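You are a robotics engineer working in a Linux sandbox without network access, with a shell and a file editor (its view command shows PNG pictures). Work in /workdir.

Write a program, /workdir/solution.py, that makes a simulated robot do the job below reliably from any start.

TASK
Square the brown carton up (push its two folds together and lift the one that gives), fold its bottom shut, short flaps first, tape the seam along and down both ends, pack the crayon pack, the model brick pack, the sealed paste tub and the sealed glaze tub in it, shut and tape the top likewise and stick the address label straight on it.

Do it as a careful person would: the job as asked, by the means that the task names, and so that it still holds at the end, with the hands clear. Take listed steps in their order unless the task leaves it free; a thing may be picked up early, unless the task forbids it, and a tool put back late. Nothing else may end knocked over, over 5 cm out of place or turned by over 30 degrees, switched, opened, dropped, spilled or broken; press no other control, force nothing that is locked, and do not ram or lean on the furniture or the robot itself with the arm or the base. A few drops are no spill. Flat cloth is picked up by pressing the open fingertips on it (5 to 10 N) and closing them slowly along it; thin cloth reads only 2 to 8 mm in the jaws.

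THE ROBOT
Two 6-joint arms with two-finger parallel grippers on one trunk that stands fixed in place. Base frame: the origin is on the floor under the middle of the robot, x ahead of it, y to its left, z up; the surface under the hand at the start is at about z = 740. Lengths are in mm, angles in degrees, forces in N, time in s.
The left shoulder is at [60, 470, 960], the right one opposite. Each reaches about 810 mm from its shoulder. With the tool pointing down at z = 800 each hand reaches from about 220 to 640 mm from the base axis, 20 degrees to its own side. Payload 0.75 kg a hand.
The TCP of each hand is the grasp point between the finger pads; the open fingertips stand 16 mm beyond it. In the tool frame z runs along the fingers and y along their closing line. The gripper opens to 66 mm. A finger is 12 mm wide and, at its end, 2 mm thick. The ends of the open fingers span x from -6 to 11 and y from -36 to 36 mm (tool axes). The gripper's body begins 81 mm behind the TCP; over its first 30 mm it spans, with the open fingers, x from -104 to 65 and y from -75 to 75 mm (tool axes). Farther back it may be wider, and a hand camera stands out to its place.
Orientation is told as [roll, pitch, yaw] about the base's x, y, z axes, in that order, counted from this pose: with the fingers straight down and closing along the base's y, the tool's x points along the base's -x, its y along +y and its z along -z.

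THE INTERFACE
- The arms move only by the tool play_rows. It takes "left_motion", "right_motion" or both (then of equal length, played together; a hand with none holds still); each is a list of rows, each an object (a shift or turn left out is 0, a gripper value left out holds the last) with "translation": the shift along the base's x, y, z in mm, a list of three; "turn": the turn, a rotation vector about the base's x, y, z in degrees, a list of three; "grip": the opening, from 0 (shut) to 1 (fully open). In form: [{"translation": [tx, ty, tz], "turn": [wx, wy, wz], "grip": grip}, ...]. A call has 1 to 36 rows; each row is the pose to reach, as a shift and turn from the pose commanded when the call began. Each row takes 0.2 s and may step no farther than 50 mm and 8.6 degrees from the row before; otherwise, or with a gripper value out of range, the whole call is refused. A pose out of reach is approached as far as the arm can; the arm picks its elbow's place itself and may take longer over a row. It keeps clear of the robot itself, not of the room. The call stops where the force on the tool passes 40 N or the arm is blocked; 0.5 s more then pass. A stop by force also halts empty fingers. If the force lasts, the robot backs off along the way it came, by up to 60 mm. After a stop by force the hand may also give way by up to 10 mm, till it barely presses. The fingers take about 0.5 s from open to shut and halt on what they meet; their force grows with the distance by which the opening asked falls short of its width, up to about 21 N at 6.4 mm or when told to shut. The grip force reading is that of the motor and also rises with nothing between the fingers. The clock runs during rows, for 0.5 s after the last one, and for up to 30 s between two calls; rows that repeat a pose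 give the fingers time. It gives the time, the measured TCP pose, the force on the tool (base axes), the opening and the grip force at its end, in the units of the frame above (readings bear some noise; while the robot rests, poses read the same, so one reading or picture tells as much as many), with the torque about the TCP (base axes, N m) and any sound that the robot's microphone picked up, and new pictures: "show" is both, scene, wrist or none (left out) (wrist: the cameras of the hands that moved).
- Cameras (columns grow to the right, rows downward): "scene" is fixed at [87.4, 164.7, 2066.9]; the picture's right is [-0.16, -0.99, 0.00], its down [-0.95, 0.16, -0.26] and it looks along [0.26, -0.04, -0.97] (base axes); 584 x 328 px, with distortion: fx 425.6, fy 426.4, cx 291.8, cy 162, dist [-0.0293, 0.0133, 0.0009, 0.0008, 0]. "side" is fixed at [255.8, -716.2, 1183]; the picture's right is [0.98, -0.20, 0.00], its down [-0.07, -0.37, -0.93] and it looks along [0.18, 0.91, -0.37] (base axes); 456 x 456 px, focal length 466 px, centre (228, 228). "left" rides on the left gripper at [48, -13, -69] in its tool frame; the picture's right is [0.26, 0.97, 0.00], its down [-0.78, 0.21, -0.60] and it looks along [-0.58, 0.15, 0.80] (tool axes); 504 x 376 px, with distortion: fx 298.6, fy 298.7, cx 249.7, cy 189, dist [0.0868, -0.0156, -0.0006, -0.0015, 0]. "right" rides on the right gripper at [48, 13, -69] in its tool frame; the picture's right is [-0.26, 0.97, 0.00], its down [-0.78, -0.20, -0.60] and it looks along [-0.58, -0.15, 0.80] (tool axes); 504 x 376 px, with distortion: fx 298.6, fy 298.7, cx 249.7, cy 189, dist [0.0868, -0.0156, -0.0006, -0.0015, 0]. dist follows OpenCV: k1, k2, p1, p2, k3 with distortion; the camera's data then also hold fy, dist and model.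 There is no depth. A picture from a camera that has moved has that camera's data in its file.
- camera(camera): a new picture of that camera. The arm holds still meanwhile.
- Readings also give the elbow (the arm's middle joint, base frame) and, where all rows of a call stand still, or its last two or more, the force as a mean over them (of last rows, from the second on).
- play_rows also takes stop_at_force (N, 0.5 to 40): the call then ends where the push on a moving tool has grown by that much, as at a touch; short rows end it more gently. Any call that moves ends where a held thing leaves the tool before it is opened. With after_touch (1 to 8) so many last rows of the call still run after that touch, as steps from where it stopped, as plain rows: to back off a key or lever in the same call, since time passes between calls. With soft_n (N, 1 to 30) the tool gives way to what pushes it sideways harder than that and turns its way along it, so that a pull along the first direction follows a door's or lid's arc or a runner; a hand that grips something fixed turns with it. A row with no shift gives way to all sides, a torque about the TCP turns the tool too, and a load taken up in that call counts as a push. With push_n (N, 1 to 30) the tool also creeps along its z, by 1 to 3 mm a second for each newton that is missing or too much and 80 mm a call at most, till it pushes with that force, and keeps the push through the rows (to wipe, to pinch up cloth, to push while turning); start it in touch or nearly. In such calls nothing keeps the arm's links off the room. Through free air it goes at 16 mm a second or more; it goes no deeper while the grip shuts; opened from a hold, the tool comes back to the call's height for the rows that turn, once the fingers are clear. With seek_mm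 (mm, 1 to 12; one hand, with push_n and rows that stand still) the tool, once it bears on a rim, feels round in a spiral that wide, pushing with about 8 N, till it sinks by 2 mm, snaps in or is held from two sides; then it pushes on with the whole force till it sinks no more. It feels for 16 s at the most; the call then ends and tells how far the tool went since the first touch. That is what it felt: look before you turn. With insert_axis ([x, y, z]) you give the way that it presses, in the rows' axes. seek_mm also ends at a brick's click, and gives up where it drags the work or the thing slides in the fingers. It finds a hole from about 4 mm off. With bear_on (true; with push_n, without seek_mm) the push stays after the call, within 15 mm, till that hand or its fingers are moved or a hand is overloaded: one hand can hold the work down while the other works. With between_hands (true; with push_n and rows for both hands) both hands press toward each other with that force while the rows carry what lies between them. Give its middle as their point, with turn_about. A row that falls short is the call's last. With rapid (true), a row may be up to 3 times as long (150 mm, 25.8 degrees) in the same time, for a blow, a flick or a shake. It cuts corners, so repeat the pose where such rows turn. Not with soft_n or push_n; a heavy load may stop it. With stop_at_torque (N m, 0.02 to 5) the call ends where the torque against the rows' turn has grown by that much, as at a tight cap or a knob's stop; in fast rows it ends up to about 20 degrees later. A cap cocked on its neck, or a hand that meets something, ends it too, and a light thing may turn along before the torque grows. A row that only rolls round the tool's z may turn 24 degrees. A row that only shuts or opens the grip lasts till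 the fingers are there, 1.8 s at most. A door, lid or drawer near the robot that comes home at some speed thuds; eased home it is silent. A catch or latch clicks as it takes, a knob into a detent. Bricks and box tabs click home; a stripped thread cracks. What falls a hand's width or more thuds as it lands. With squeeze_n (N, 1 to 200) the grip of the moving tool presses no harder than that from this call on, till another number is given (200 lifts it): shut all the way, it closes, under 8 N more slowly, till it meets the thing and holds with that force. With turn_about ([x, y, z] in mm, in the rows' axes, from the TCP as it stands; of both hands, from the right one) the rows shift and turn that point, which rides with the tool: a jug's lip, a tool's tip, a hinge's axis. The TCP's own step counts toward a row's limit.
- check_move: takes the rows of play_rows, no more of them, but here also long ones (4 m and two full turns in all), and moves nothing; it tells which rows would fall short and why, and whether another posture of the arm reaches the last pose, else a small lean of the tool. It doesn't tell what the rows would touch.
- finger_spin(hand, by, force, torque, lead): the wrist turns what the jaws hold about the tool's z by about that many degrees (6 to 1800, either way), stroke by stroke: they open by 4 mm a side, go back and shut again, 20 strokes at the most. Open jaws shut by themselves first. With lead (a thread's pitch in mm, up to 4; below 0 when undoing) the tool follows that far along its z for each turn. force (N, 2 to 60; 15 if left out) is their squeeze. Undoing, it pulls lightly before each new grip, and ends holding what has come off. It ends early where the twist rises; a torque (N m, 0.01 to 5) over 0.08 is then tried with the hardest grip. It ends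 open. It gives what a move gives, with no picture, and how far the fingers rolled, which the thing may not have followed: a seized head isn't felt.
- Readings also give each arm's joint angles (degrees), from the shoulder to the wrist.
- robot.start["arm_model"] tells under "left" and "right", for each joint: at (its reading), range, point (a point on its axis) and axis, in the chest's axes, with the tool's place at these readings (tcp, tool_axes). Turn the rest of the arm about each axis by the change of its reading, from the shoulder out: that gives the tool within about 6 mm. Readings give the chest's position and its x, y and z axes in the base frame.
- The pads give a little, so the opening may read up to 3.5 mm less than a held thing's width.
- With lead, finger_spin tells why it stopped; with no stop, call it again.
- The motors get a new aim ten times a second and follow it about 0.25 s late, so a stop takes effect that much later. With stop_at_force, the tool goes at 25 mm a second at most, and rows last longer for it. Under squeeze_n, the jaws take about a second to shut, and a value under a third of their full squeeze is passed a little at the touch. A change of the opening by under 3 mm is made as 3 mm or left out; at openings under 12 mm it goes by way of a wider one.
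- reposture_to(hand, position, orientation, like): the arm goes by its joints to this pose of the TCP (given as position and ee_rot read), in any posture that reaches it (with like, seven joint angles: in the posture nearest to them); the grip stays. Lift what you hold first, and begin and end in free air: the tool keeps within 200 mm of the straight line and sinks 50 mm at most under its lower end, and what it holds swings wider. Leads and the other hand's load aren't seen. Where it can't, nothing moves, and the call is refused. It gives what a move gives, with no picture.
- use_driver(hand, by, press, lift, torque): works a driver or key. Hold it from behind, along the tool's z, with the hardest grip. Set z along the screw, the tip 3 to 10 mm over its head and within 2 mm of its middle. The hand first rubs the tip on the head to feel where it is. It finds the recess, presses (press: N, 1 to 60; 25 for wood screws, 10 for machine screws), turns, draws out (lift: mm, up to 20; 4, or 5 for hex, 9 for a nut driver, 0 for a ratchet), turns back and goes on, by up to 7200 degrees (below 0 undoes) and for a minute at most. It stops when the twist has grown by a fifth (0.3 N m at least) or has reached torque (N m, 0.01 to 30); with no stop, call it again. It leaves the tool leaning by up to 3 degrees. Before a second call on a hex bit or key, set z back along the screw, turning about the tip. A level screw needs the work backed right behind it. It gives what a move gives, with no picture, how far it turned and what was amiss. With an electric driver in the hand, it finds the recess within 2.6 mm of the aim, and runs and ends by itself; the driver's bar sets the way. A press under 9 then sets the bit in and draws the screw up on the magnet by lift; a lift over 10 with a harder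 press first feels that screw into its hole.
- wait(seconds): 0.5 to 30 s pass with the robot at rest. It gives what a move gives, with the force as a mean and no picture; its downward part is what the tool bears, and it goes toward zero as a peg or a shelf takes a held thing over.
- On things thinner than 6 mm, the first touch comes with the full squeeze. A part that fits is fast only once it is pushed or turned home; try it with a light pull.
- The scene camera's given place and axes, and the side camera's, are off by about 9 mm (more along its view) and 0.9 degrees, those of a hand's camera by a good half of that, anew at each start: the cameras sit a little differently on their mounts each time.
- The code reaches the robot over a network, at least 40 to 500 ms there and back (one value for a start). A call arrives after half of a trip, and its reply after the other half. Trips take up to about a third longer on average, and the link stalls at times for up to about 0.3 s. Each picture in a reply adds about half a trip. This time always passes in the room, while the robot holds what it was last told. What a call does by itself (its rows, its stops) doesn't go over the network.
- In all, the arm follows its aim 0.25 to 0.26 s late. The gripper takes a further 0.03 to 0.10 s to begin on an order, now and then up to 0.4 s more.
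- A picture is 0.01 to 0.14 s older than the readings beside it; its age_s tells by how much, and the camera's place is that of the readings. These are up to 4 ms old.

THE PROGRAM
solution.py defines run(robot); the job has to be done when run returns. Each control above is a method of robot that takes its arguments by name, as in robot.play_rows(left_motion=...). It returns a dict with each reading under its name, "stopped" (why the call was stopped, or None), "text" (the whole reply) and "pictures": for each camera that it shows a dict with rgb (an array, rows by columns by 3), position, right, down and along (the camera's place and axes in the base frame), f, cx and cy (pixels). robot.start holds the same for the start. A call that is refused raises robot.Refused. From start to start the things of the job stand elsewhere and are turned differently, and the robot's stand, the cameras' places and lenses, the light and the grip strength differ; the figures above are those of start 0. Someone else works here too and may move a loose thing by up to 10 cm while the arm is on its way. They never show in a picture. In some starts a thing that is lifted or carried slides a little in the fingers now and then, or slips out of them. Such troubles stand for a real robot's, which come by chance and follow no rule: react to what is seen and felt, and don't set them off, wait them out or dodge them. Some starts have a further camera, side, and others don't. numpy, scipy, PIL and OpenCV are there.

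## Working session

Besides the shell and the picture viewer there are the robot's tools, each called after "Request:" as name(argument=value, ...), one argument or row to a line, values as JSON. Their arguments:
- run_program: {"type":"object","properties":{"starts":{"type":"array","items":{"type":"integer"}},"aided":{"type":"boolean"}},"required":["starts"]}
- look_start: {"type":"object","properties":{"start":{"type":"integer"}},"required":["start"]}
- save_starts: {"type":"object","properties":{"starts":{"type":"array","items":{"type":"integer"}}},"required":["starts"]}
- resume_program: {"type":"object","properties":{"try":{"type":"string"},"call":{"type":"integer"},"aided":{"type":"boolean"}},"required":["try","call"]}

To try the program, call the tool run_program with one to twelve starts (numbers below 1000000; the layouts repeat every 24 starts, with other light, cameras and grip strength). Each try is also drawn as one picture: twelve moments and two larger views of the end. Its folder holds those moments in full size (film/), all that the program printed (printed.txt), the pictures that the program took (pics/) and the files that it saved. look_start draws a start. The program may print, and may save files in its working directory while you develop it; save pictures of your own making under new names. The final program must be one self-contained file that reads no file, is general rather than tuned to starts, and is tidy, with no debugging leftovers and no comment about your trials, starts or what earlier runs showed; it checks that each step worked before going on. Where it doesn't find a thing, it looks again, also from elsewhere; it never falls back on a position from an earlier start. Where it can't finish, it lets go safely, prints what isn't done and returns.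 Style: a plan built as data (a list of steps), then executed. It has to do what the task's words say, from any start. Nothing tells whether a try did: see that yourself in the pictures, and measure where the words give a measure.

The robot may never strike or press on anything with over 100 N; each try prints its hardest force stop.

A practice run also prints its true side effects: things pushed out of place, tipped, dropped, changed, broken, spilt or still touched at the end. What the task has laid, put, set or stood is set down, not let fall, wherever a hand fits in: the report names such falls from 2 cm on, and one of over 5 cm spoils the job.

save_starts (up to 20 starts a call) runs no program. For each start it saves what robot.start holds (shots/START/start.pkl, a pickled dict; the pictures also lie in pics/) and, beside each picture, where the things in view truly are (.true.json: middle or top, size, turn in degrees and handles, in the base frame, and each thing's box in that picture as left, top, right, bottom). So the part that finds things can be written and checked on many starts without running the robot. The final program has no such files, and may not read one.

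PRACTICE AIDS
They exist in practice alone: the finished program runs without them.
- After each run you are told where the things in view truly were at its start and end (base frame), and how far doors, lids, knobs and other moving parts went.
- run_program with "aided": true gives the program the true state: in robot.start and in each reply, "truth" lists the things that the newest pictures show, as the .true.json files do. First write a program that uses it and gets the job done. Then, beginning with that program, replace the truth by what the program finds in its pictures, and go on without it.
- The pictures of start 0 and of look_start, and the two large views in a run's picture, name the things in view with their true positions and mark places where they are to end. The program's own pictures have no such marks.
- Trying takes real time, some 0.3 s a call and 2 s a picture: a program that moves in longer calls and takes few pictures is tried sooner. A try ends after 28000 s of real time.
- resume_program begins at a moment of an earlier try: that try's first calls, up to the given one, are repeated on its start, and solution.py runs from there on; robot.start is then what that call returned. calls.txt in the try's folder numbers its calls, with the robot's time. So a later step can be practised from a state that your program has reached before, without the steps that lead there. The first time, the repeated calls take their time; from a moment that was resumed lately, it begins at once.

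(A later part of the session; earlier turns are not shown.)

```bash
cd /workdir && cat src/job.py src/plan.py
```

```text
from find import *

# ---------------------------------------------------------------- the steps of the job

NEAR_EDGE, FAR_EDGE = 330, 612
STANDING, UPRIGHT, FLOOR = TABLE + 50.6 + FLAP, TABLE + TOP, 2 * BOARD - TOP
# The height at which each thing is gripped, and its place in the carton: along, across, and turned by.
# The tall ones stand in the middle, clear of the short flaps' swing.
SPOTS = {'crayon pack': (20, 55, 5, 0), 'model brick pack': (30, -25, -31, 90), 'paste tub': (36, -25, 41, 0), 'glaze tub': (35, 32, -47, 0)}


def upright(x, y, bearing, z):
    return Pose([x, y, z], rz(bearing))


def lying(frame, opening):
    """The carton with its front wall on the table at frame."""
    carton = Carton(frame @ Pose(R=np.column_stack([Y, Z, X])), opening)
    return carton.at(carton.pose + (frame([0, 0, BOARD]) - carton.wall('front').p))


def under(carton):
    return Pose([*carton.wall('front').p[:2], TABLE], rz(bearing_of(carton.pose.R[:, 2])))


def on_side(pose):
    return Pose([pose.p[0], pose.p[1] + 20, TABLE + WIDTH / 2], rz(bearing_of(pose.R[:, 0]) - 9) @ rx(90))


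def gun_in_hand(grip):
    """Its balls, its load and its roller, in the tool's axes."""
    gun = grip.inv()
    return np.column_stack([gun(GUN_BALLS[:, :3]), GUN_BALLS[:, 3]]), (.3, gun([-110, 35, 0])), gun.p


def choose(first, spread, margins, enough=12, count=260):
    """The place near first whose least margin is greatest; margins yields them for a place."""
    best = (-np.inf, None)
    for change in np.random.default_rng(4).normal(size=(count, len(first))) * np.linspace(0, 1.3, count)[:, None] ** .6:
        least, cost = enough, np.linalg.norm(change)
        for margin in margins(*(first + change * spread)) if enough - cost > best[0] else [-np.inf]:
            least = min(least, margin)
            if least - cost <= best[0]:
                break
        else:
            best = (least - cost, first + change * spread, least)
    return best[1:]


class Job(Finder):
    def __init__(self, robot):
        super().__init__(robot)
        self.packed, self.grip_on_gun = {}, None

    def paths(self, frame, moves):
        paths = {arm: [(frame @ m.poses[k], m.gaps[k]) for m in moves if m.poses[k]] for k, arm in enumerate(self.arms)}
        return {arm: ([pose for pose, _ in paths[arm]], paths[arm][0][1]) for arm in (self.R, self.L) if paths[arm]}

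    def approach(self, frame, moves, extra=()):
        for arm, (path, gap) in self.paths(frame, moves).items():
            if moves[0].poses[self.arms.index(arm)]:
                self.travel(arm, path, gap, extra)

    def perform(self, frame, moves):
        for move in moves:
            how = dict({'speed': 60}, **move.how)
            settle = how.pop('settle', False)
            paths = {arm: frame @ pose for arm, pose in zip(self.arms, move.poses) if pose}
            self.move(paths, forces={arm: frame.R @ f for arm, f in zip(self.arms, move.push) if f is not None},
                      grips={arm: gap for arm, gap in zip(self.arms, move.gaps) if gap is not None}, **how)
            if settle:
                self.settle(*paths)

    def do(self, frame, moves, extra=()):
        self.approach(frame, moves, extra)
        self.perform(frame, moves[1:])

    def pause(self, seconds):
        self.read(self.robot.wait(seconds=seconds))

    def ease(self, frame, moves, carried=None, without=None):
        """How well the arms can make these moves: the least room of the joints (degrees) or clearance (2 mm)."""
        least = np.inf
        blocks = self.obstacles(without)
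        for arm, (path, _) in self.paths(frame, moves).items():
            tracks = postures(arm, path, False)
            if not tracks:
                return -50
            track = max(tracks, key=lambda t: min(map(room, t)))
            own, arm.carried = arm.carried, arm.carried if carried is None else A(carried).reshape(-1, 4)
            space = Space(arm, blocks)
            bends = track[:, 4] * np.sign(track[0, 4])
            least = min(least, *map(room, track), bends.min(), *(space.clearance(q, False) / 2 + 2 for q in track), track[:, 2].min() - (58 if without else 20))
            arm.carried = own
        return least

    def leeway(self, *cartons):
        """How far they keep from the other things, on the same scale."""
        points = np.vstack([block.rim() for blocks in self.things.values() for block in blocks])
        return min(block.distance(points) for carton in cartons for block in carton.blocks().values()) / 2 + 2

    # ---- squaring up

    def line_up(self):
        """Drags the flat carton to where both hands can work on it."""
        def margins(x, y, yaw):
            frame = Pose([x, y, TABLE], rz(yaw))
            yield frame([-126.6, -25, 0])[0] - NEAR_EDGE + 6
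            yield farthest - lying(frame, 2).corners[:, 0].max() + 12
            yield self.leeway(lying(frame, 2), lying(frame, 110))
            yield self.ease(frame, sum(crack_moves(), []))
            yield self.ease(Pose(), hook_moves(lying(frame, 55)))

        farthest = max(FAR_EDGE, self.carton.corners[:, 0].max())
        for attempt in range(4):
            now = under(self.see_carton(spread=(5, 5, 2), opening=1, anchor='front'))
            (x, y, yaw), least = choose(A([max(now.p[0], 472), now.p[1], 0]), [12, 12, 4], margins, 10)
            if min(margins(*now.p[:2], bearing_of(now.R[:, 0]))) > least - 2 - attempt:
                return
            start, goal = (frame @ Pose([0, -75, 0]) for frame in (now, Pose([x, y, TABLE], rz(yaw))))
            self.do(start, [press_flat(50), press_flat(6, settle=True), press_flat(0, speed=20), press_flat(0, 8)])
            for share in (.25, .5, .75, 1):
                self.perform(start.toward(goal, share), [press_flat(0, 8, speed=40, spin=12)])
            self.perform(goal, [press_flat(6, speed=30), press_flat(50)])
            self.carton = self.carton.at(goal @ start.inv() @ self.carton.pose)
        raise Failed('the flat carton does not get to a good place')

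    def open_up(self):
        frame = under(self.carton)
        crack, widen, leave = crack_moves()
        self.do(frame, crack)
        flat = self.carton
        self.carton = max((self.fit_carton([self.overview(), self.view(self.R)], flat.opened(a, 'front'), [5, 8, 3], 5, 'front') for a in (4, 26)),
                          key=lambda pair: pair[1].found - .3 * pair[1].shown)[0]
        self.perform(frame, widen + leave)
        self.carton = self.carton.opened(55, 'front')
        if self.see_carton(opening=10, anchor='front').opening < 40:
            raise Failed('the carton has not opened')

    def square_up(self):
        """Stands it bottom up, and shears it beyond square until it stays square."""
        R, carton = self.R, self.carton
        self.do(Pose(), hook_moves(carton))
        held = pinch(carton.flap('back', 'bottom'), 33, 0).inv() @ carton.pose
        carton = carton.at(R.target @ held).turned_over()
        held = R.target.inv() @ carton.pose
        points = held(carton.pose.inv()(carton.hull.rim(45)))
        R.take('carton', np.column_stack([points, [4] * len(points)]))
        wall = carton.wall('front').inv() @ R.target

        def margins(x, y):
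            frame = upright(x, y, 90, STANDING + 10)
            yield self.leeway(Carton(frame, carton.opening), Carton(frame, 45))
            yield self.ease(frame, sum(shear_moves(carton.opening, wall), []), ())
            yield x - NEAR_EDGE - 70

        frame = upright(*choose(A([420, -65]), [15, 25], margins)[0], 90, STANDING + 10)
        self.move({R: R.target + 40 * Z})
        self.go(R, R.ik((frame + 45 * Z) @ held.inv(), A([0, 0, 0, R.goal[3], 60, R.goal[5]])))
        R.take('carton')
        self.carton = carton.at(R.pose @ held)
        carton = self.see_carton(spread=(8, 8, 4, 8, 3, 3), opening=6, anchor='front')
        wall = carton.wall('front').inv() @ R.target
        self.move({R: Carton(frame, carton.opening).wall('front') @ wall}, speed=40)
        for _ in range(3):
            self.carton = Carton(frame, self.carton.opening)
            push, back = shear_moves(self.carton.opening, wall)
            self.do(frame, push)
            self.pause(12)
            self.perform(frame, back)
            self.carton = Carton(frame)
            carton = self.see_carton(spread=(6, 6, 3, 5, 2, 2), opening=5, anchor='front')
            if carton.opening < 94:
                break
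        self.move({R: upright(*frame.p[:2], 90, STANDING) @ carton.pose.inv() @ R.target}, speed=30)
        R.take(None)
        self.grip({R: 30})
        self.move({R: R.target @ Pose([0, 0, -60])})
        self.carton = Carton(upright(*frame.p[:2], 90, STANDING))
        if abs(self.see_carton(opening=4).opening - 90) > 5:
            raise Failed('the carton is not square')

    # ---- shutting and taping the end that is up

    def work_margins(self, x, y, bearing):
        frame = upright(x, y, bearing, self.carton.pose.p[2])
        yield self.leeway(self.carton.at(frame)) - 4
        yield self.ease(frame, short_moves()) + 3
        yield self.ease(frame, sum(tape_moves(HANGING_GRIP), []), gun_in_hand(HANGING_GRIP)[0], 'tape gun')
        yield self.ease(frame, long_moves() + sum(seam_moves(), [])) + 3
        yield self.ease(frame, crease_moves())
        yield self.ease(frame, sum(corner_moves(), []))
        if frame.p[2] > UPRIGHT + 20:
            yield self.ease(Pose(), tumble_moves(self.carton.at(frame), on_side(frame), (35, 0)))

    def carry(self, goal):
        """Takes the open carton by a long flap and sets it at goal."""
        ways = [carry_moves(self.carton, goal, *grip) for grip in (('front', 30, 180), ('back', -30, 0))]
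        self.do(Pose(), max(ways, key=lambda moves: min(20, self.ease(Pose(), moves))))
        self.carton = self.carton.at(goal)

    def bring_to_work(self):
        place, least = choose(A([412, -127, 114.5]), [12, 16, 3], self.work_margins, 8)
        for attempt in range(4):
            pose = self.carton.pose
            if min(self.work_margins(*pose.p[:2], bearing_of(pose.R[:, 0]))) > least - 2 - attempt:
                return
            self.carry(upright(*place, pose.p[2]))
            self.see_carton(LONG)
        raise Failed('the carton does not get to a good place')

    def stand_long_flaps(self):
        """Gets them upright or a little outward, clear of the short ones' way."""
        peaks = A([25.0, 25.0])
        for _ in range(5):
            angles = self.carton.angles(LONG)[::-1]
            if angles.max() > 3:
                self.do(self.carton.pose, each(*(spread_moves(a, min(a - 8, -30)) for a in angles)))
                self.carton.set(LONG, -12)
            elif angles.min() < -28:
                self.do(self.carton.pose, each(*(raise_moves(a, peak if a < -20 else a + 20) for a, peak in zip(angles, peaks))))
                self.carton.set(LONG, -15)
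                peaks += 8
            else:
                return
            self.see_carton(LONG)
        raise Failed('the long flaps do not stand up')

    def fold_short_flaps(self):
        for _ in range(4):
            angles = self.carton.angles(SHORT)
            if angles.min() > 85:
                return
            if angles.min() < 48:
                self.do(self.carton.pose, short_moves(max(0, angles.min() - 10)))
                self.carton.set(SHORT, 68)
            else:
                self.do(self.carton.pose, crease_moves())
                self.carton.set(SHORT, 93)
            self.see_carton(WALLS)
        raise Failed('the short flaps do not stay down')

    def fold_long_flaps(self):
        """It ends with the left hand holding both down."""
        carton = self.carton
        self.do(carton.pose, long_moves(carton.angles(LONG).min() - 2))
        let_go, hold, _ = seam_moves()
        self.perform(carton.pose, let_go)
        carton.set(['front'], 90)
        carton.set(['back'], 45)
        carton = self.see_carton(['back'], (8, 8, 3))
        self.do(carton.pose, hold)
        carton.set(WALLS, 90)
        if self.see_carton(LONG, (6, 6, 3)).angles(LONG).min() < 82:
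            raise Failed('the long flaps do not stay down')
        self.carton.set(LONG, 90)

    def fetch_gun(self):
        R = self.R
        gun = self.find('tape gun')
        twists = [Pose(GUN_GRIP.p, rz(a)) @ Pose(-GUN_GRIP.p) for a in (0, 3, -3, 6, -6, 9, -9)]
        twist = max(twists, key=lambda t: min(4, self.ease(gun @ t, [one(RIGHT, GUN_GRIP + k * Z) for k in (90, 0)])))
        self.travel(R, [gun @ twist @ GUN_GRIP + k * Z for k in (75, 0)], 56)
        self.settle(R)
        self.places['tape gun'] = self.confirm('tape gun', R) @ twist
        hand = self.places['tape gun'] @ GUN_GRIP
        self.move({R: hand + 12 * Z}, speed=60)
        self.settle(R)
        self.move({R: hand}, speed=25)
        self.grip({R: 0}, hold=5)
        if not 15 < R.gap < 24:
            raise Failed('the hand has missed the handle')
        del self.things['tape gun']
        self.hold_gun(HANGING_GRIP)
        self.move({R: hand + 90 * Z}, speed=60)

    def hold_gun(self, grip):
        self.grip_on_gun = grip
        self.R.take('tape gun', *gun_in_hand(grip))

    def measure_gun(self):
        grip, fit = self.gun_grip(self.grip_on_gun)
        if fit.share < .3:
            raise Failed('the gun does not show in the hand')
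        self.hold_gun(grip)
        return tape_moves(grip)

    def tape(self):
        frame = self.carton.pose
        stages = tape_moves(self.grip_on_gun)
        self.approach(frame, sum(stages, []))
        self.perform(frame, self.measure_gun()[0][1:2])
        near, first, second, cut, away = self.measure_gun()
        self.perform(frame, near[2:] + first)
        hold, leave = corner_moves()
        self.perform(frame, seam_moves()[2])
        self.do(frame, hold)
        self.perform(frame, second)
        for move in cut:
            self.perform(frame, [move])
            if 'snap' in self.sounds:
                break
        self.perform(frame, away[:1] + leave)
        self.park(self.L)
        self.perform(frame, away[1:])

    def put_gun_back(self):
        R, pose = self.R, self.places['tape gun']
        hand = pose @ self.grip_on_gun
        self.travel(R, [hand + 80 * Z, hand])
        self.move({R: hand + 25 * Z}, speed=50)
        self.move({R: hand}, speed=20)
        R.take(None)
        self.grip({R: 50})
        self.move({R: hand + 110 * Z})
        self.know('tape gun', pose)

    def check_tape(self):
        frame = self.see_carton().pose
        stations = [frame @ Pose([along, 0, TOP]) for along in range(-104, 105, 16)]
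        stations += [frame @ Pose([end * LENGTH / 2, 0, TOP - down], ry(end * 90)) for end in (-1, 1) for down in (12, 22, 32)]
        covers = []
        for aside in (0, 25, -25):
            for arm in self.arms:
                end = frame([-arm.side * LENGTH / 2, 0, TOP - 10])
                covers.append(list(self.tape_cover(self.look(arm, end, bearing_of(end - frame.p) + aside, 45, 260), stations)))
            best = [max((c for c in column if c is not None), default=None) for column in zip(*covers)]
            self.note('tape', [None if b is None else round(b, 2) for b in best])
            if None not in best:
                break
        if any(cover is not None and cover < .25 for cover in best):
            raise Failed('the tape does not cover the seam and both ends')

    # ---- turning over and packing

    def turn_over(self):
        if self.carton.pose.R[2, 2] > .5:
            half = on_side(self.carton.pose)
            self.do(Pose(), tumble_moves(self.carton, half, (35, 0)))
            self.carton = self.carton.at(half)
            self.see_carton()

        def margins(x, y, bearing):
            goal = upright(x, y, bearing, UPRIGHT) @ Pose(R=rx(180))
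            yield self.leeway(self.carton.at(goal))
            yield self.ease(Pose(), tumble_moves(self.carton, goal, (35, -40)))
            yield self.ease(upright(x, y, bearing, UPRIGHT), spread_moves(0, -115) + [one(LEFT, tip_at([-22, -25, -35], DOWN @ rz(90)))]) + 2

        goal = upright(*choose(A([375, -8, 95]), [8, 10, 3], margins)[0], UPRIGHT) @ Pose(R=rx(180))
        self.do(Pose(), tumble_moves(self.carton, goal, (35, -40)))
        self.carton = self.carton.at(goal).turned_over()
        self.see_carton(WALLS)

    def spread_long_flaps(self):
        for _ in range(3):
            angles = self.carton.angles(LONG)[::-1]
            if angles.max() < -52:
                return
            self.do(self.carton.pose, each(*(spread_moves(a, -115) for a in angles)))
            self.carton.set(LONG, -66)
            self.see_carton(LONG)
        raise Failed('the long flaps do not stay spread')

    def plan_packing(self, name, foot):
        """The grip that leaves most room for taking the thing and putting it in: that room, its pose on the foot, and the foot at both ends."""
        (length, width, _), (height, *place, yaw) = THINGS[name].size, SPOTS[name]
        turns = [Pose(R=rz(a)) for a in range(0, 360, 180 if length > width else 15)]
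        packed = [block for other, pose in self.packed.items() for block in THINGS[other].blocks(self.carton.pose @ pose)]
        space, inside, found = self.space(self.L, width + 10), Space(self.L, packed + [self.carton.blocks()[wall] for wall in WALLS]), []

        def worth(hand, *heights):
            return max([min(*map(room, t), *(space.clearance(q, False) for q in t)) for t in postures(self.L, [hand + z * Z for z in heights], False)], default=-99)

        for pitch in (-24, -18, -9, 0, 9, 18):
            for along in np.unique(np.linspace(width - length, length - width, 5) / 2):
                grip = tip_at([along, 0, height], ry(pitch) @ DOWN) @ Pose([0, 0, 10])
                picks = [(min(worth(pose @ grip, 60, 0), space.clearance_of(pose @ grip, 66) + 12), pose) for pose in (foot @ t for t in turns)]
                puts = [(min(worth(hand, 130, 60, 0), inside.clearance_of(hand, width) + 6), pose)
                        for pose in (Pose([*place, FLOOR], rz(yaw)) @ t for t in turns) for hand in [self.carton.pose @ pose @ grip]]
                pick, put = (max(choices, key=lambda choice: choice[0]) for choices in (picks, puts))
                found.append((min(pick[0], put[0], 12) - abs(along) * .05 - abs(pitch) * .03, grip, pick[1], put[1]))
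        return max(found, key=lambda choice: choice[0])

    def pack(self, name):
        L, (length, width, height) = self.L, THINGS[name].size
        middle, pose = Pose(height / 2 * Z), self.find(name)
        blocks = self.things.pop(name)
        worth, grip, foot, spot = self.plan_packing(name, pose @ middle.inv())
        self.note('packing', worth, turn_of(grip.R @ DOWN), grip.p, spot.p, bearing_of(spot.R[:, 0]))
        if worth < -3:
            raise Failed(f'there is no room to pack the {name}')
        self.travel(L, [foot @ grip + 55 * Z, foot @ grip], 66, blocks)
        self.settle(L)
        foot = self.confirm(name, L) @ pose.inv() @ foot
        self.move({L: foot @ grip + (height - grip([2.8, 0, 16])[2] + 5) * Z})
        self.settle(L)
        self.move({L: foot @ grip}, speed=40)
        self.grip({L: 0}, hold=5)
        middles = grip.inv()([[x, 0, height / 2] for x in np.linspace(width - length, length - width, 3) / 2])
        L.take(name, np.column_stack([middles, [np.hypot(width, height) / 2] * 3]), (.1, middles[1]))
        self.move({L: foot @ grip + 70 * Z}, speed=60)
        self.check_hold(L, width)
        hand = self.carton.pose @ spot @ grip
        self.travel(L, [hand + 135 * Z, hand])
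        self.check_hold(L, width)
        self.view(L)
        self.move({L: hand + 45 * Z}, speed=60)
        self.settle(L)
        self.move({L: hand + -Z}, speed=30)
        L.take(None)
        self.grip({L: width + 6})
        self.move({L: hand + 135 * Z}, speed=60)
        self.packed[name] = spot @ middle
        self.look(L, self.carton.pose.p, rise=88, distance=300)
        self.see_carton()

    def check_hold(self, arm, width):
        if not width - 6 < arm.gap < width + 3:
            raise Failed(f'the {arm.holds} is not in the hand')

    def check_packing(self):
        carton = self.see_carton(LONG)
        self.look(self.L, carton.pose.p, rise=88, distance=300)

    # ---- the label

    def peel_label(self):
        reach, pull = peel_moves()
        frame = self.find('label')
        self.approach(frame, reach + pull)
        self.settle(self.L)
        self.confirm('label', self.L)
        self.perform(frame, reach[1:] + pull)
        self.L.take('label', LABEL_BALLS)
        self.view(self.L)
        self.look(self.R, self.L.pose([0, 0, 60]), rise=60, distance=400)

    def stick_label(self):
        frame = self.see_carton().pose
        lay, pin, press = label_moves()
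        self.do(frame, lay)
        self.L.take(None)
        self.do(frame, pin)
        self.park(self.L)
        self.perform(frame, press)
        self.look(self.R, frame([0, LABEL_SIDE, TOP]), rise=75, distance=280)
from job import *

# ---------------------------------------------------------------- the plan


def shut_and_tape(end):
    return [(f'fold the short {end} flaps', [('stand_long_flaps',), ('bring_to_work',), ('stand_long_flaps',), ('fold_short_flaps',)]),
            (f'shut and tape the {end}', [('fold_long_flaps',), ('fetch_gun',), ('tape',), ('put_gun_back',), ('check_tape',)])]


PLAN = [('get ready', [('calibrate',), ('survey',)]),
        ('square the carton up', [('line_up',), ('open_up',), ('square_up',)]),
        *shut_and_tape('bottom'),
        ('turn the carton over', [('turn_over',), ('spread_long_flaps',)]),
        *[(f'pack the {name}', [('pack', name)]) for name in ITEMS],
        ('check the packing', [('check_packing',)]),
        *shut_and_tape('top'),
        ('stick the label on', [('peel_label',), ('stick_label',)]),
        ('clear the hands', [('park',)])]
```

```bash
cd /workdir && cat src/eyes.py src/find.py
```

```text
from moves import *

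# ---------------------------------------------------------------- getting about, looking, and learning the arms' errors

ARM_SPREAD = A([1, 1, 1, 3, 3, 3, 6, 6, 6, .4, .4])
MOUNT_SPREAD = A([.6, .5, .6, .25, .25, .25])
ROOM = {'table': Block(Pose([600, 0, TABLE - 100]), [1600, 2000, 200]),
        'bench': Block(Pose([-120, 0, 735]), [600, 2000, 200]),
        'trunk': Block(Pose([-200, 0, 1000]), [440, 600, 800]),
        'leaflet': Block(Pose([790, -75, 850], ry(36)), [150, 750, 380]),
        'wall': Block(Pose([400, 722, 1200]), [1600, 200, 1200]),
        'left corner': Block(Pose([950, 620, 900]), [300, 260, 400]),
        'right side': Block(Pose([600, -740, TABLE]), [800, 400, 110])}


def flat_carton(x, y, yaw):
    return Carton(Pose([x, y, TABLE + 5.9], rz(yaw) @ np.column_stack([Y, Z, X])), 2.0)


def offset_of(pose, other):
    """The nudge that takes other to pose."""
    shift, twist = pose.p - other.p, turn_of(pose.R @ other.R.T)
    return A([shift[0], shift[1], twist[2], shift[2], twist[0], twist[1]])


def follow(arm, path, near, closely):
    track = [arm.ik(path[0], near)]
    for a, b in zip(path, path[1:]):
        count = int(max(A(a.apart(b)) / [15, 4])) + 1 if closely else 1
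        for k in range(count):
            track.append(arm.ik(a.toward(b, (k + 1) / count) if closely else b, track[-1]))
    return A(track)


def postures(arm, path, closely=True):
    """The joint angles along a path, for each way of bending the wrist that can follow it."""
    try:
        q = arm.ik(path[0])
        tracks = [follow(arm, path, near, closely) for near in (q, A([*q[:3], wrap(q[3] + 180), -q[4], wrap(q[5] + 180)]))]
    except Unreachable:
        return []
    return [t for t in tracks if min(map(room, t)) > 1 and np.abs(np.diff(t, axis=0)).max(initial=0) < (40 if closely else 100)]


def gaze(arm, at, bearing, rise, distance, roll=0):
    """The hand's pose that shows a place clear of the fingers, from that bearing and angle of rise."""
    ray = -rz(bearing) @ ry(-rise) @ X
    camera = axes(ray, rz(bearing) @ ry(-rise) @ Z) @ rz(roll) @ rx(-10)
    return Pose(at - ray * distance, camera) @ arm.mount.inv()


class Eyes(Rig):
    def __init__(self, robot):
        super().__init__(robot)
        self.things = {'all on the table': [Block(Pose([600, 0, TABLE]), [800, 1200, 160])]}
        self.room, self.places = dict(ROOM), {}
        self.carton = None
        self.scene_error = Pose()

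    def other(self, arm):
        return self.L if arm is self.R else self.R

    def idle(self):
        return [arm for arm in self.arms if not arm.holds and not arm.force.any()]

    def obstacles(self, without=None):
        return list(self.room.values()) + [block for name, blocks in self.things.items() if name != without for block in blocks]

    def space(self, arm, gap=None, extra=()):
        other = self.other(arm)
        blocks = self.obstacles() + list(extra) + list(self.carton.blocks().values() if self.carton and arm.holds != 'carton' else [])
        return Space(arm, blocks, balls(other, other.goal, other.gap), gap)

    def travel(self, arm, path, gap=None, extra=()):
        """Through free air to the first pose of a path, in a posture that can follow the rest."""
        tracks = postures(arm, path if isinstance(path, list) else [path])
        if not tracks:
            raise Unreachable(f'the {arm.name} arm cannot reach')
        best = max(tracks, key=lambda t: min(20, *map(room, t)) - np.abs(t[0] - arm.goal).sum() / 100)
        self.go(arm, best[0], gap, extra)

    def go(self, arm, q, gap=None, extra=()):
        other = self.other(arm)
        if self.space(arm, gap).distances(q)[-1] < 12 and other in self.idle():
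            self.park(other)
        way = self.space(arm, gap, extra).route(arm.goal, q)
        if gap is not None and abs(gap - arm.gap) > 1.5:
            self.grip({arm: gap})
        for via in way:
            self.swing({arm: via})
        self.sync(arm, q)

    def park(self, *arms):
        for arm in arms or self.idle():
            place = tip_at([290, -430 * arm.side, 1030], tilt(0, 10))
            if arm.target.apart(place)[0] > 60:
                self.travel(arm, place)

    def look(self, arm, at, bearing=None, rise=60, distance=330, margin=35, extra=()):
        """A picture of a place from the reachable spot nearest to the one asked for."""
        bearing = bearing_of(arm.shoulder - at) if bearing is None else bearing
        space = self.space(arm, None if arm.holds else 66, extra)
        changes = np.random.default_rng(2).normal(size=(900, 4)) * np.linspace(0, 1, 900)[:, None] ** .7
        for change in sorted(changes, key=np.linalg.norm):
            b, r, d, roll = A([bearing, rise, distance, 0]) + change * [25, 12, 45, 50]
            found = [t[0] for t in postures(arm, [gaze(arm, at, b, min(r, 100), d, roll)]) if room(t[0]) > 8 and abs(t[0, 4]) > 8]
            found = [q for q in found if space.clearance(q) > margin]
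            if found:
                self.go(arm, min(found, key=lambda q: np.abs(q - arm.goal).sum()), None if arm.holds else 66, extra)
                return self.view(arm)
        raise Unreachable(f'no place for the {arm.name} hand to look from')

    def picture(self, camera):
        reply = self.robot.camera(camera=camera)
        if 'left_position' in reply:
            self.read(reply)
        return reply['pictures'][camera]

    def view(self, arm):
        other, picture = self.other(arm), self.picture(arm.name)
        view = View(picture, arm.pose @ arm.mount)
        for side in (-1, 1):
            view.hide_hull(arm.pose(finger_corners(arm.gap, side)))
        view.hide_balls(*balls(other, other.q, other.gap, load=False))
        return view

    def overview(self):
        picture = self.picture('scene')
        view = View(picture, Pose(picture['position'], np.column_stack([picture[k] for k in ('right', 'down', 'along')])) @ self.scene_error)
        for arm in self.arms:
            view.hide_balls(*balls(arm, arm.q, arm.gap, load=False))
        return view

    def spot_flat_carton(self, view):
        """Where a card-coloured rectangle of its size fits best on the table."""
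        grid = np.stack(np.meshgrid(np.arange(80, 900, 5.), np.arange(-600, 500, 5.), [TABLE + 12], indexing='ij'), -1)[:, :, 0]
        level = ((view.sample(view.tinted('card'), view.project(grid)) * 2. - 1) * view.shows(grid)).astype(np.float32)
        found = []
        for yaw in range(-60, 61, 4):
            within = (np.abs(np.stack(np.meshgrid(*[np.arange(-260, 261, 5.)] * 2, indexing='ij'), -1) @ rz(yaw)[:2, :2]) - [126, 184]).max(-1)
            score = cv2.filter2D(level, -1, np.float32(2 * (within < 0) - 1.) * (within < 20), borderType=cv2.BORDER_CONSTANT)
            found.append((score.max(), *grid.reshape(-1, 3)[score.argmax(), :2], yaw))
        score, *place = max(found)
        return flat_carton(*place) if score > 1800 else None

    def find_flat_carton(self):
        looks = [self.overview] + [lambda arm=arm, y=y: self.look(arm, A([430, y, TABLE]), rise=75, distance=480, margin=70)
                                   for arm, y in ((self.R, -100), (self.L, 50), (self.R, -250))]
        for look in looks:
            carton = self.spot_flat_carton(look())
            if carton:
                return carton
        raise Failed('the flat carton is not in sight')

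    def telling_postures(self, arm, carton, count):
        """Postures to see the carton from, chosen so that together they tell most about the joints' errors."""
        space, chance, choices = self.space(arm, 66), np.random.default_rng(3), []
        for _ in range(3000):
            pose = gaze(arm, carton.pose.p, *chance.uniform([-180, 42, 330, -180], [180, 90, 450, 180]))
            for q in (t[0] for t in postures(arm, [pose])):
                if len(choices) < 70 and room(q) > 14 and abs(q[4]) > 15 and space.clearance(q) > 75:
                    held = pose.inv() @ carton.pose
                    rates = A([offset_of(arm.fk(q, arm.error + e) @ held, carton.pose) for e in np.diag(ARM_SPREAD * .01)]) * 100
                    choices.append((q, rates / [.6, .6, .15, .6, .2, .2]))
        known, chosen = np.eye(11), []
        for _ in range(min(count, len(choices))):
            q, rates = choices.pop(int(np.argmax([np.linalg.slogdet(known + r @ r.T)[1] for _, r in choices])))
            known += rates @ rates.T
            chosen.append(q)
        order = [arm.goal]
        while chosen:
            order.append(chosen.pop(int(np.argmin([np.abs(q - order[-1]).sum() for q in chosen]))))
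        return order[1:]

    def calibrate(self):
        """Learns each arm's joint and base errors from pictures of the flat carton."""
        for arm in self.arms:
            self.sync(arm, arm.q)
        self.park()
        self.grip({arm: 66 for arm in self.arms})
        carton, sightings, mounts = self.find_flat_carton(), [], {}
        for arm in (self.R, self.L):
            seen = []
            for q in self.telling_postures(arm, carton, 9):
                self.go(arm, q)
                picture = self.picture(arm.name)
                seen.append((arm.q, picture, *find_mount(picture, arm.mount, arm.gap)))
            good = [mount.p for _, _, mount, fit in seen if fit.share > .6]
            if len(good) < 3:
                raise Failed('the fingers do not show clearly')
            mounts[arm] = arm.mount = Pose(np.median(good, 0), arm.mount.R)
            self.park(arm)
            for q, picture, _, _ in seen:
                tool = arm.fk(q)
                view = View(picture, tool @ arm.mount)
                for side in (-1, 1):
                    view.hide_hull(tool(finger_corners(66, side)))
                fits = [Fit([(view.edges('card'), True)], lambda x: carton.at(nudged(carton.pose, x)).shape(), A([26, 26, 5, 12, 3, 3]) * k) for k in (1, .4, 1.8)]
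                fit = max(fits, key=lambda f: f.found - .4 * f.shown)
                if fit.share > .6 and fit.found > 90:
                    doubt = 9 * np.linalg.inv(fit.sureness + np.diag(fit.spread ** -2)) + np.diag([.35, .35, .06, .35, .06, .06]) ** 2
                    sightings.append((arm, q, view.pose.inv() @ nudged(carton.pose, fit.x), np.linalg.cholesky(np.linalg.inv(doubt))))
        self.carton = self.adjust(carton, sightings, mounts)
        self.scene_error = self.camera_error(self.overview(), [7, 7, 12, .8, .8, .8])

    def camera_error(self, view, spread):
        """How the camera has to be shifted and turned for the carton to show where it is known to be."""
        def carton(x):
            return self.carton.at(view.pose @ Pose(x[:3], turn(x[3:])).inv() @ view.pose.inv() @ self.carton.pose)

        fit = Fit([(view.edges('card'), True)], lambda x: carton(x).shape(), spread)
        return Pose(fit.x[:3], turn(fit.x[3:])) if fit.share > .4 else Pose()

    def adjust(self, carton, sightings, mounts):
        """Sets the errors at which all sightings agree on one place of the carton, and gives the carton there."""
        share = {self.L: slice(3, 20), self.R: slice(20, 37)}
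        spread = np.r_[100, 100, 30, ARM_SPREAD, MOUNT_SPREAD, ARM_SPREAD, MOUNT_SPREAD]

        def mount(arm, x):
            e = x[share[arm]]
            return Pose(mounts[arm].p + e[11:14], turn(e[14:]) @ mounts[arm].R)

        def misfits(x):
            lying = nudged(carton.pose, x[:3])
            return A([offset_of(arm.fk(q, x[share[arm]][:11]) @ mount(arm, x) @ seen, lying) @ weight for arm, q, seen, weight in sightings])

        while min(sum(s[0] is arm for s in sightings) for arm in self.arms) >= 6:
            x = least_squares(lambda x: np.r_[misfits(x).ravel(), x / spread], np.zeros(37), x_scale=spread).x
            misfit = np.sqrt((misfits(x) ** 2).mean(1))
            self.note('calibration misfits', misfit)
            if misfit.max() < 2.2:
                for arm in self.arms:
                    arm.error, arm.mount = x[share[arm]][:11], mount(arm, x)
                return carton.at(nudged(carton.pose, x[:3]))
            del sightings[misfit.argmax()]
        raise Failed('the pictures of the flat carton do not agree')
from eyes import *

# ---------------------------------------------------------------- finding the things

SEARCH = [A([x, y, TABLE]) for y in (-380, 280, -50) for x in (400, 620)] + [A([450, y, TABLE]) for y in (-560, 480)]


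class Finder(Eyes):
    def nearer(self, place):
        return min(self.idle(), key=lambda arm: np.linalg.norm(arm.shoulder - place) + 100 * arm.side)

    def know(self, name, pose):
        self.places[name], self.things[name] = pose, THINGS[name].blocks(pose)

    def glimpse(self, name):
        """Rough poses of a thing: where it was, where the scene camera sees it, and what the hands find."""
        if name in self.places:
            yield self.places[name]
        self.park()
        for spot in [None] + SEARCH:
            view = self.overview() if spot is None else self.look(self.nearer(spot), spot, rise=75, distance=420, margin=60)
            pose, score = THINGS[name].spot(view)
            if score > .35:
                yield pose

    def find(self, name):
        """Its pose, from two close pictures that agree."""
        body = THINGS[name]
        for pose in self.glimpse(name):
            views = []
            for rise, aside in ((78, 0), (50, 25), (65, -30), (80, 0)):
                middle = pose(body.middle)
                arm = self.nearer(middle)
                view = self.look(arm, middle, bearing_of(arm.shoulder - middle) + aside, rise, 220 + body.size[0])
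                seen, score = body.spot(view, pose.p, 170)
                if score < .38:
                    break
                seen, fit = body.fit([view], seen, [5, 5, 4])
                if fit.share < .35:
                    continue
                views = views + [view] if np.linalg.norm(seen.p - pose.p) < 14 else [view]
                pose = seen
                self.know(name, pose)
                if len(views) == 2:
                    if name in ITEMS and body.fit(views, pose, [5, 5, 3, 6])[0].p[2] < body.level - 5:
                        pose = pose + (TABLE - TRAY) * Z
                    self.know(name, body.fit(views, pose, [4, 4, 2])[0])
                    return self.places[name]
        raise Failed(f'the {name} is not to be found')

    def confirm(self, name, arm):
        """A last picture from just short of a thing: its pose as this hand sees it."""
        pose, fit = THINGS[name].fit([self.view(arm)], self.places[name], [3, 3, 2])
        if fit.share < .3 or fit.found < 12 or pose.apart(self.places[name])[0] > 8:
            raise Failed(f'the {name} is no longer where it was')
        return pose

    def survey(self):
        """Learns where the things stand that the arms have to keep clear of."""
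        self.park()
        view = self.overview()
        for name, body in THINGS.items():
            pose, score = body.spot(view)
            if score > .45 and name != 'tape gun':
                self.know(name, body.fit([view], pose, [4, 4, 4])[0])
            else:
                self.find(name)
        frame = Pose([0, 0, TABLE], self.places['crayon pack'].R)
        corners = frame.inv()(np.vstack([self.things[name][0].corners for name in ITEMS]))[:, :2]
        self.things['tray'] = [Block(frame @ Pose([*(corners.max(0) + corners.min(0)) / 2, 4]), [*np.ptp(corners, axis=0) + 22, 8])]
        self.things.pop('all on the table', None)
        self.push_leaflet_back()

    def push_leaflet_back(self):
        """The leaflet stands behind all the things."""
        points, leaflet = np.vstack([block.rim() for blocks in self.things.values() for block in blocks] + [self.carton.corners]), ROOM['leaflet']
        while leaflet.distance(points) < 10:
            leaflet = Block(leaflet.pose + 5 * X, leaflet.size)
        self.room['leaflet'] = leaflet

    def fit_carton(self, views, guess, spread, opening=0.0, anchor=None, flaps=(), give=0.0):
        """spread: how far its pose may be off; opening and give: how far its opening and the named upper flaps may be."""
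        def carton(x):
            pose, x = nudged(guess.pose, x[:len(spread)]), x[len(spread):]
            turned = {**guess.flaps, **{(wall, 'top'): guess.flaps[wall, 'top'] + a for wall, a in zip(flaps, x[1:])}}
            found = Carton(pose, guess.opening, turned)
            return found.opened(guess.opening + x[0], anchor) if anchor else Carton(pose, guess.opening + x[0], turned)

        fit = Fit([(view.edges('card'), True) for view in views], lambda x: carton(x).shape(guess), [*spread, opening + .01] + [give] * len(flaps))
        return carton(fit.x), fit

    def scan_flap(self, views, carton, wall):
        """The angle of an upper flap, of all that it can have, at which the carton's edges show best."""
        def worth(angle):
            trial = carton.at(carton.pose)
            trial.set([wall], angle)
            found, shown = support([(view.edges('card'), True) for view in views], *trial.shape(), 2)
            return found - .35 * shown - abs(angle - expected) * .05

        expected = carton.flaps[wall, 'top']
        return max([expected, *np.arange(-98, 91 if wall in LONG else 100, 4.)], key=worth)

    def carton_views(self, aside):
        middle = self.carton.hull.pose.p
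        views = [self.look(arm, middle, bearing_of(arm.shoulder - middle) + aside * arm.side, 52, 410) for arm in self.idle()]
        return views + [self.overview()]

    def see_carton(self, flaps=(), spread=(10, 10, 4), opening=2.0, anchor=None):
        """Brings what is known of the carton up to date, the angles of the named upper flaps included."""
        for aside in (0, 30, -25):
            views = self.carton_views(aside)
            for wide in (1, 5):
                carton, _ = self.fit_carton(views, self.carton, A(spread) * np.where(np.arange(len(spread)) < 3, wide, 1), opening, anchor, flaps, 5)
                for wall in flaps:
                    carton.set([wall], self.scan_flap(views, carton, wall))
                carton, fit = self.fit_carton(views, carton, A(spread) / 3, opening / 2, anchor, flaps, 3)
                if self.judge(carton, fit):
                    moved = self.carton.pose.apart(carton.pose)[0]
                    self.carton = carton
                    if moved < 50:
                        return carton
                    break
        raise Failed('the carton does not show as expected')

    def judge(self, carton, fit):
        return fit.share > .4 and fit.found > 120

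    def gun_grip(self, guess):
        """The right hand's pose on the gun: it may have drooped about the closing line and slid along the pads."""
        def grip(x):
            return Pose(guess.p + [x[1], x[3], x[2]], ry(x[0]) @ guess.R)

        view, hand = self.view(self.L), self.R.pose
        view.pose = view.pose @ self.camera_error(view, [1, 1, 1, .6, .6, .4])
        _, fit = GUN_HEAD.fit([view], None, [4, 4, 1.5, 1], lambda _, x: hand @ grip(x).inv())
        return grip(fit.x), fit

    def tape_cover(self, view, stations):
        """For each station, a frame on the carton's skin with y across the seam: whether tape lies there, or None where it doesn't show."""
        across = np.r_[-8, 0, 8, -62, -52, 52, 62]
        redness = cv2.GaussianBlur(np.log((view.rgb[..., 0] + 6.) / (view.rgb[..., 2] + 6.)), (0, 0), 1)
        for station in stations:
            points = station(across[:, None] * Y)
            shown, values = view.shows(points), view.sample(redness, view.project(points))
            plain = shown[:3].all() and shown[3:].any() and unit(view.pose.p - station.p) @ station.R[:, 2] > .25
            yield values[:3].min() - np.median(values[3:][shown[3:]]) if plain else None
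```

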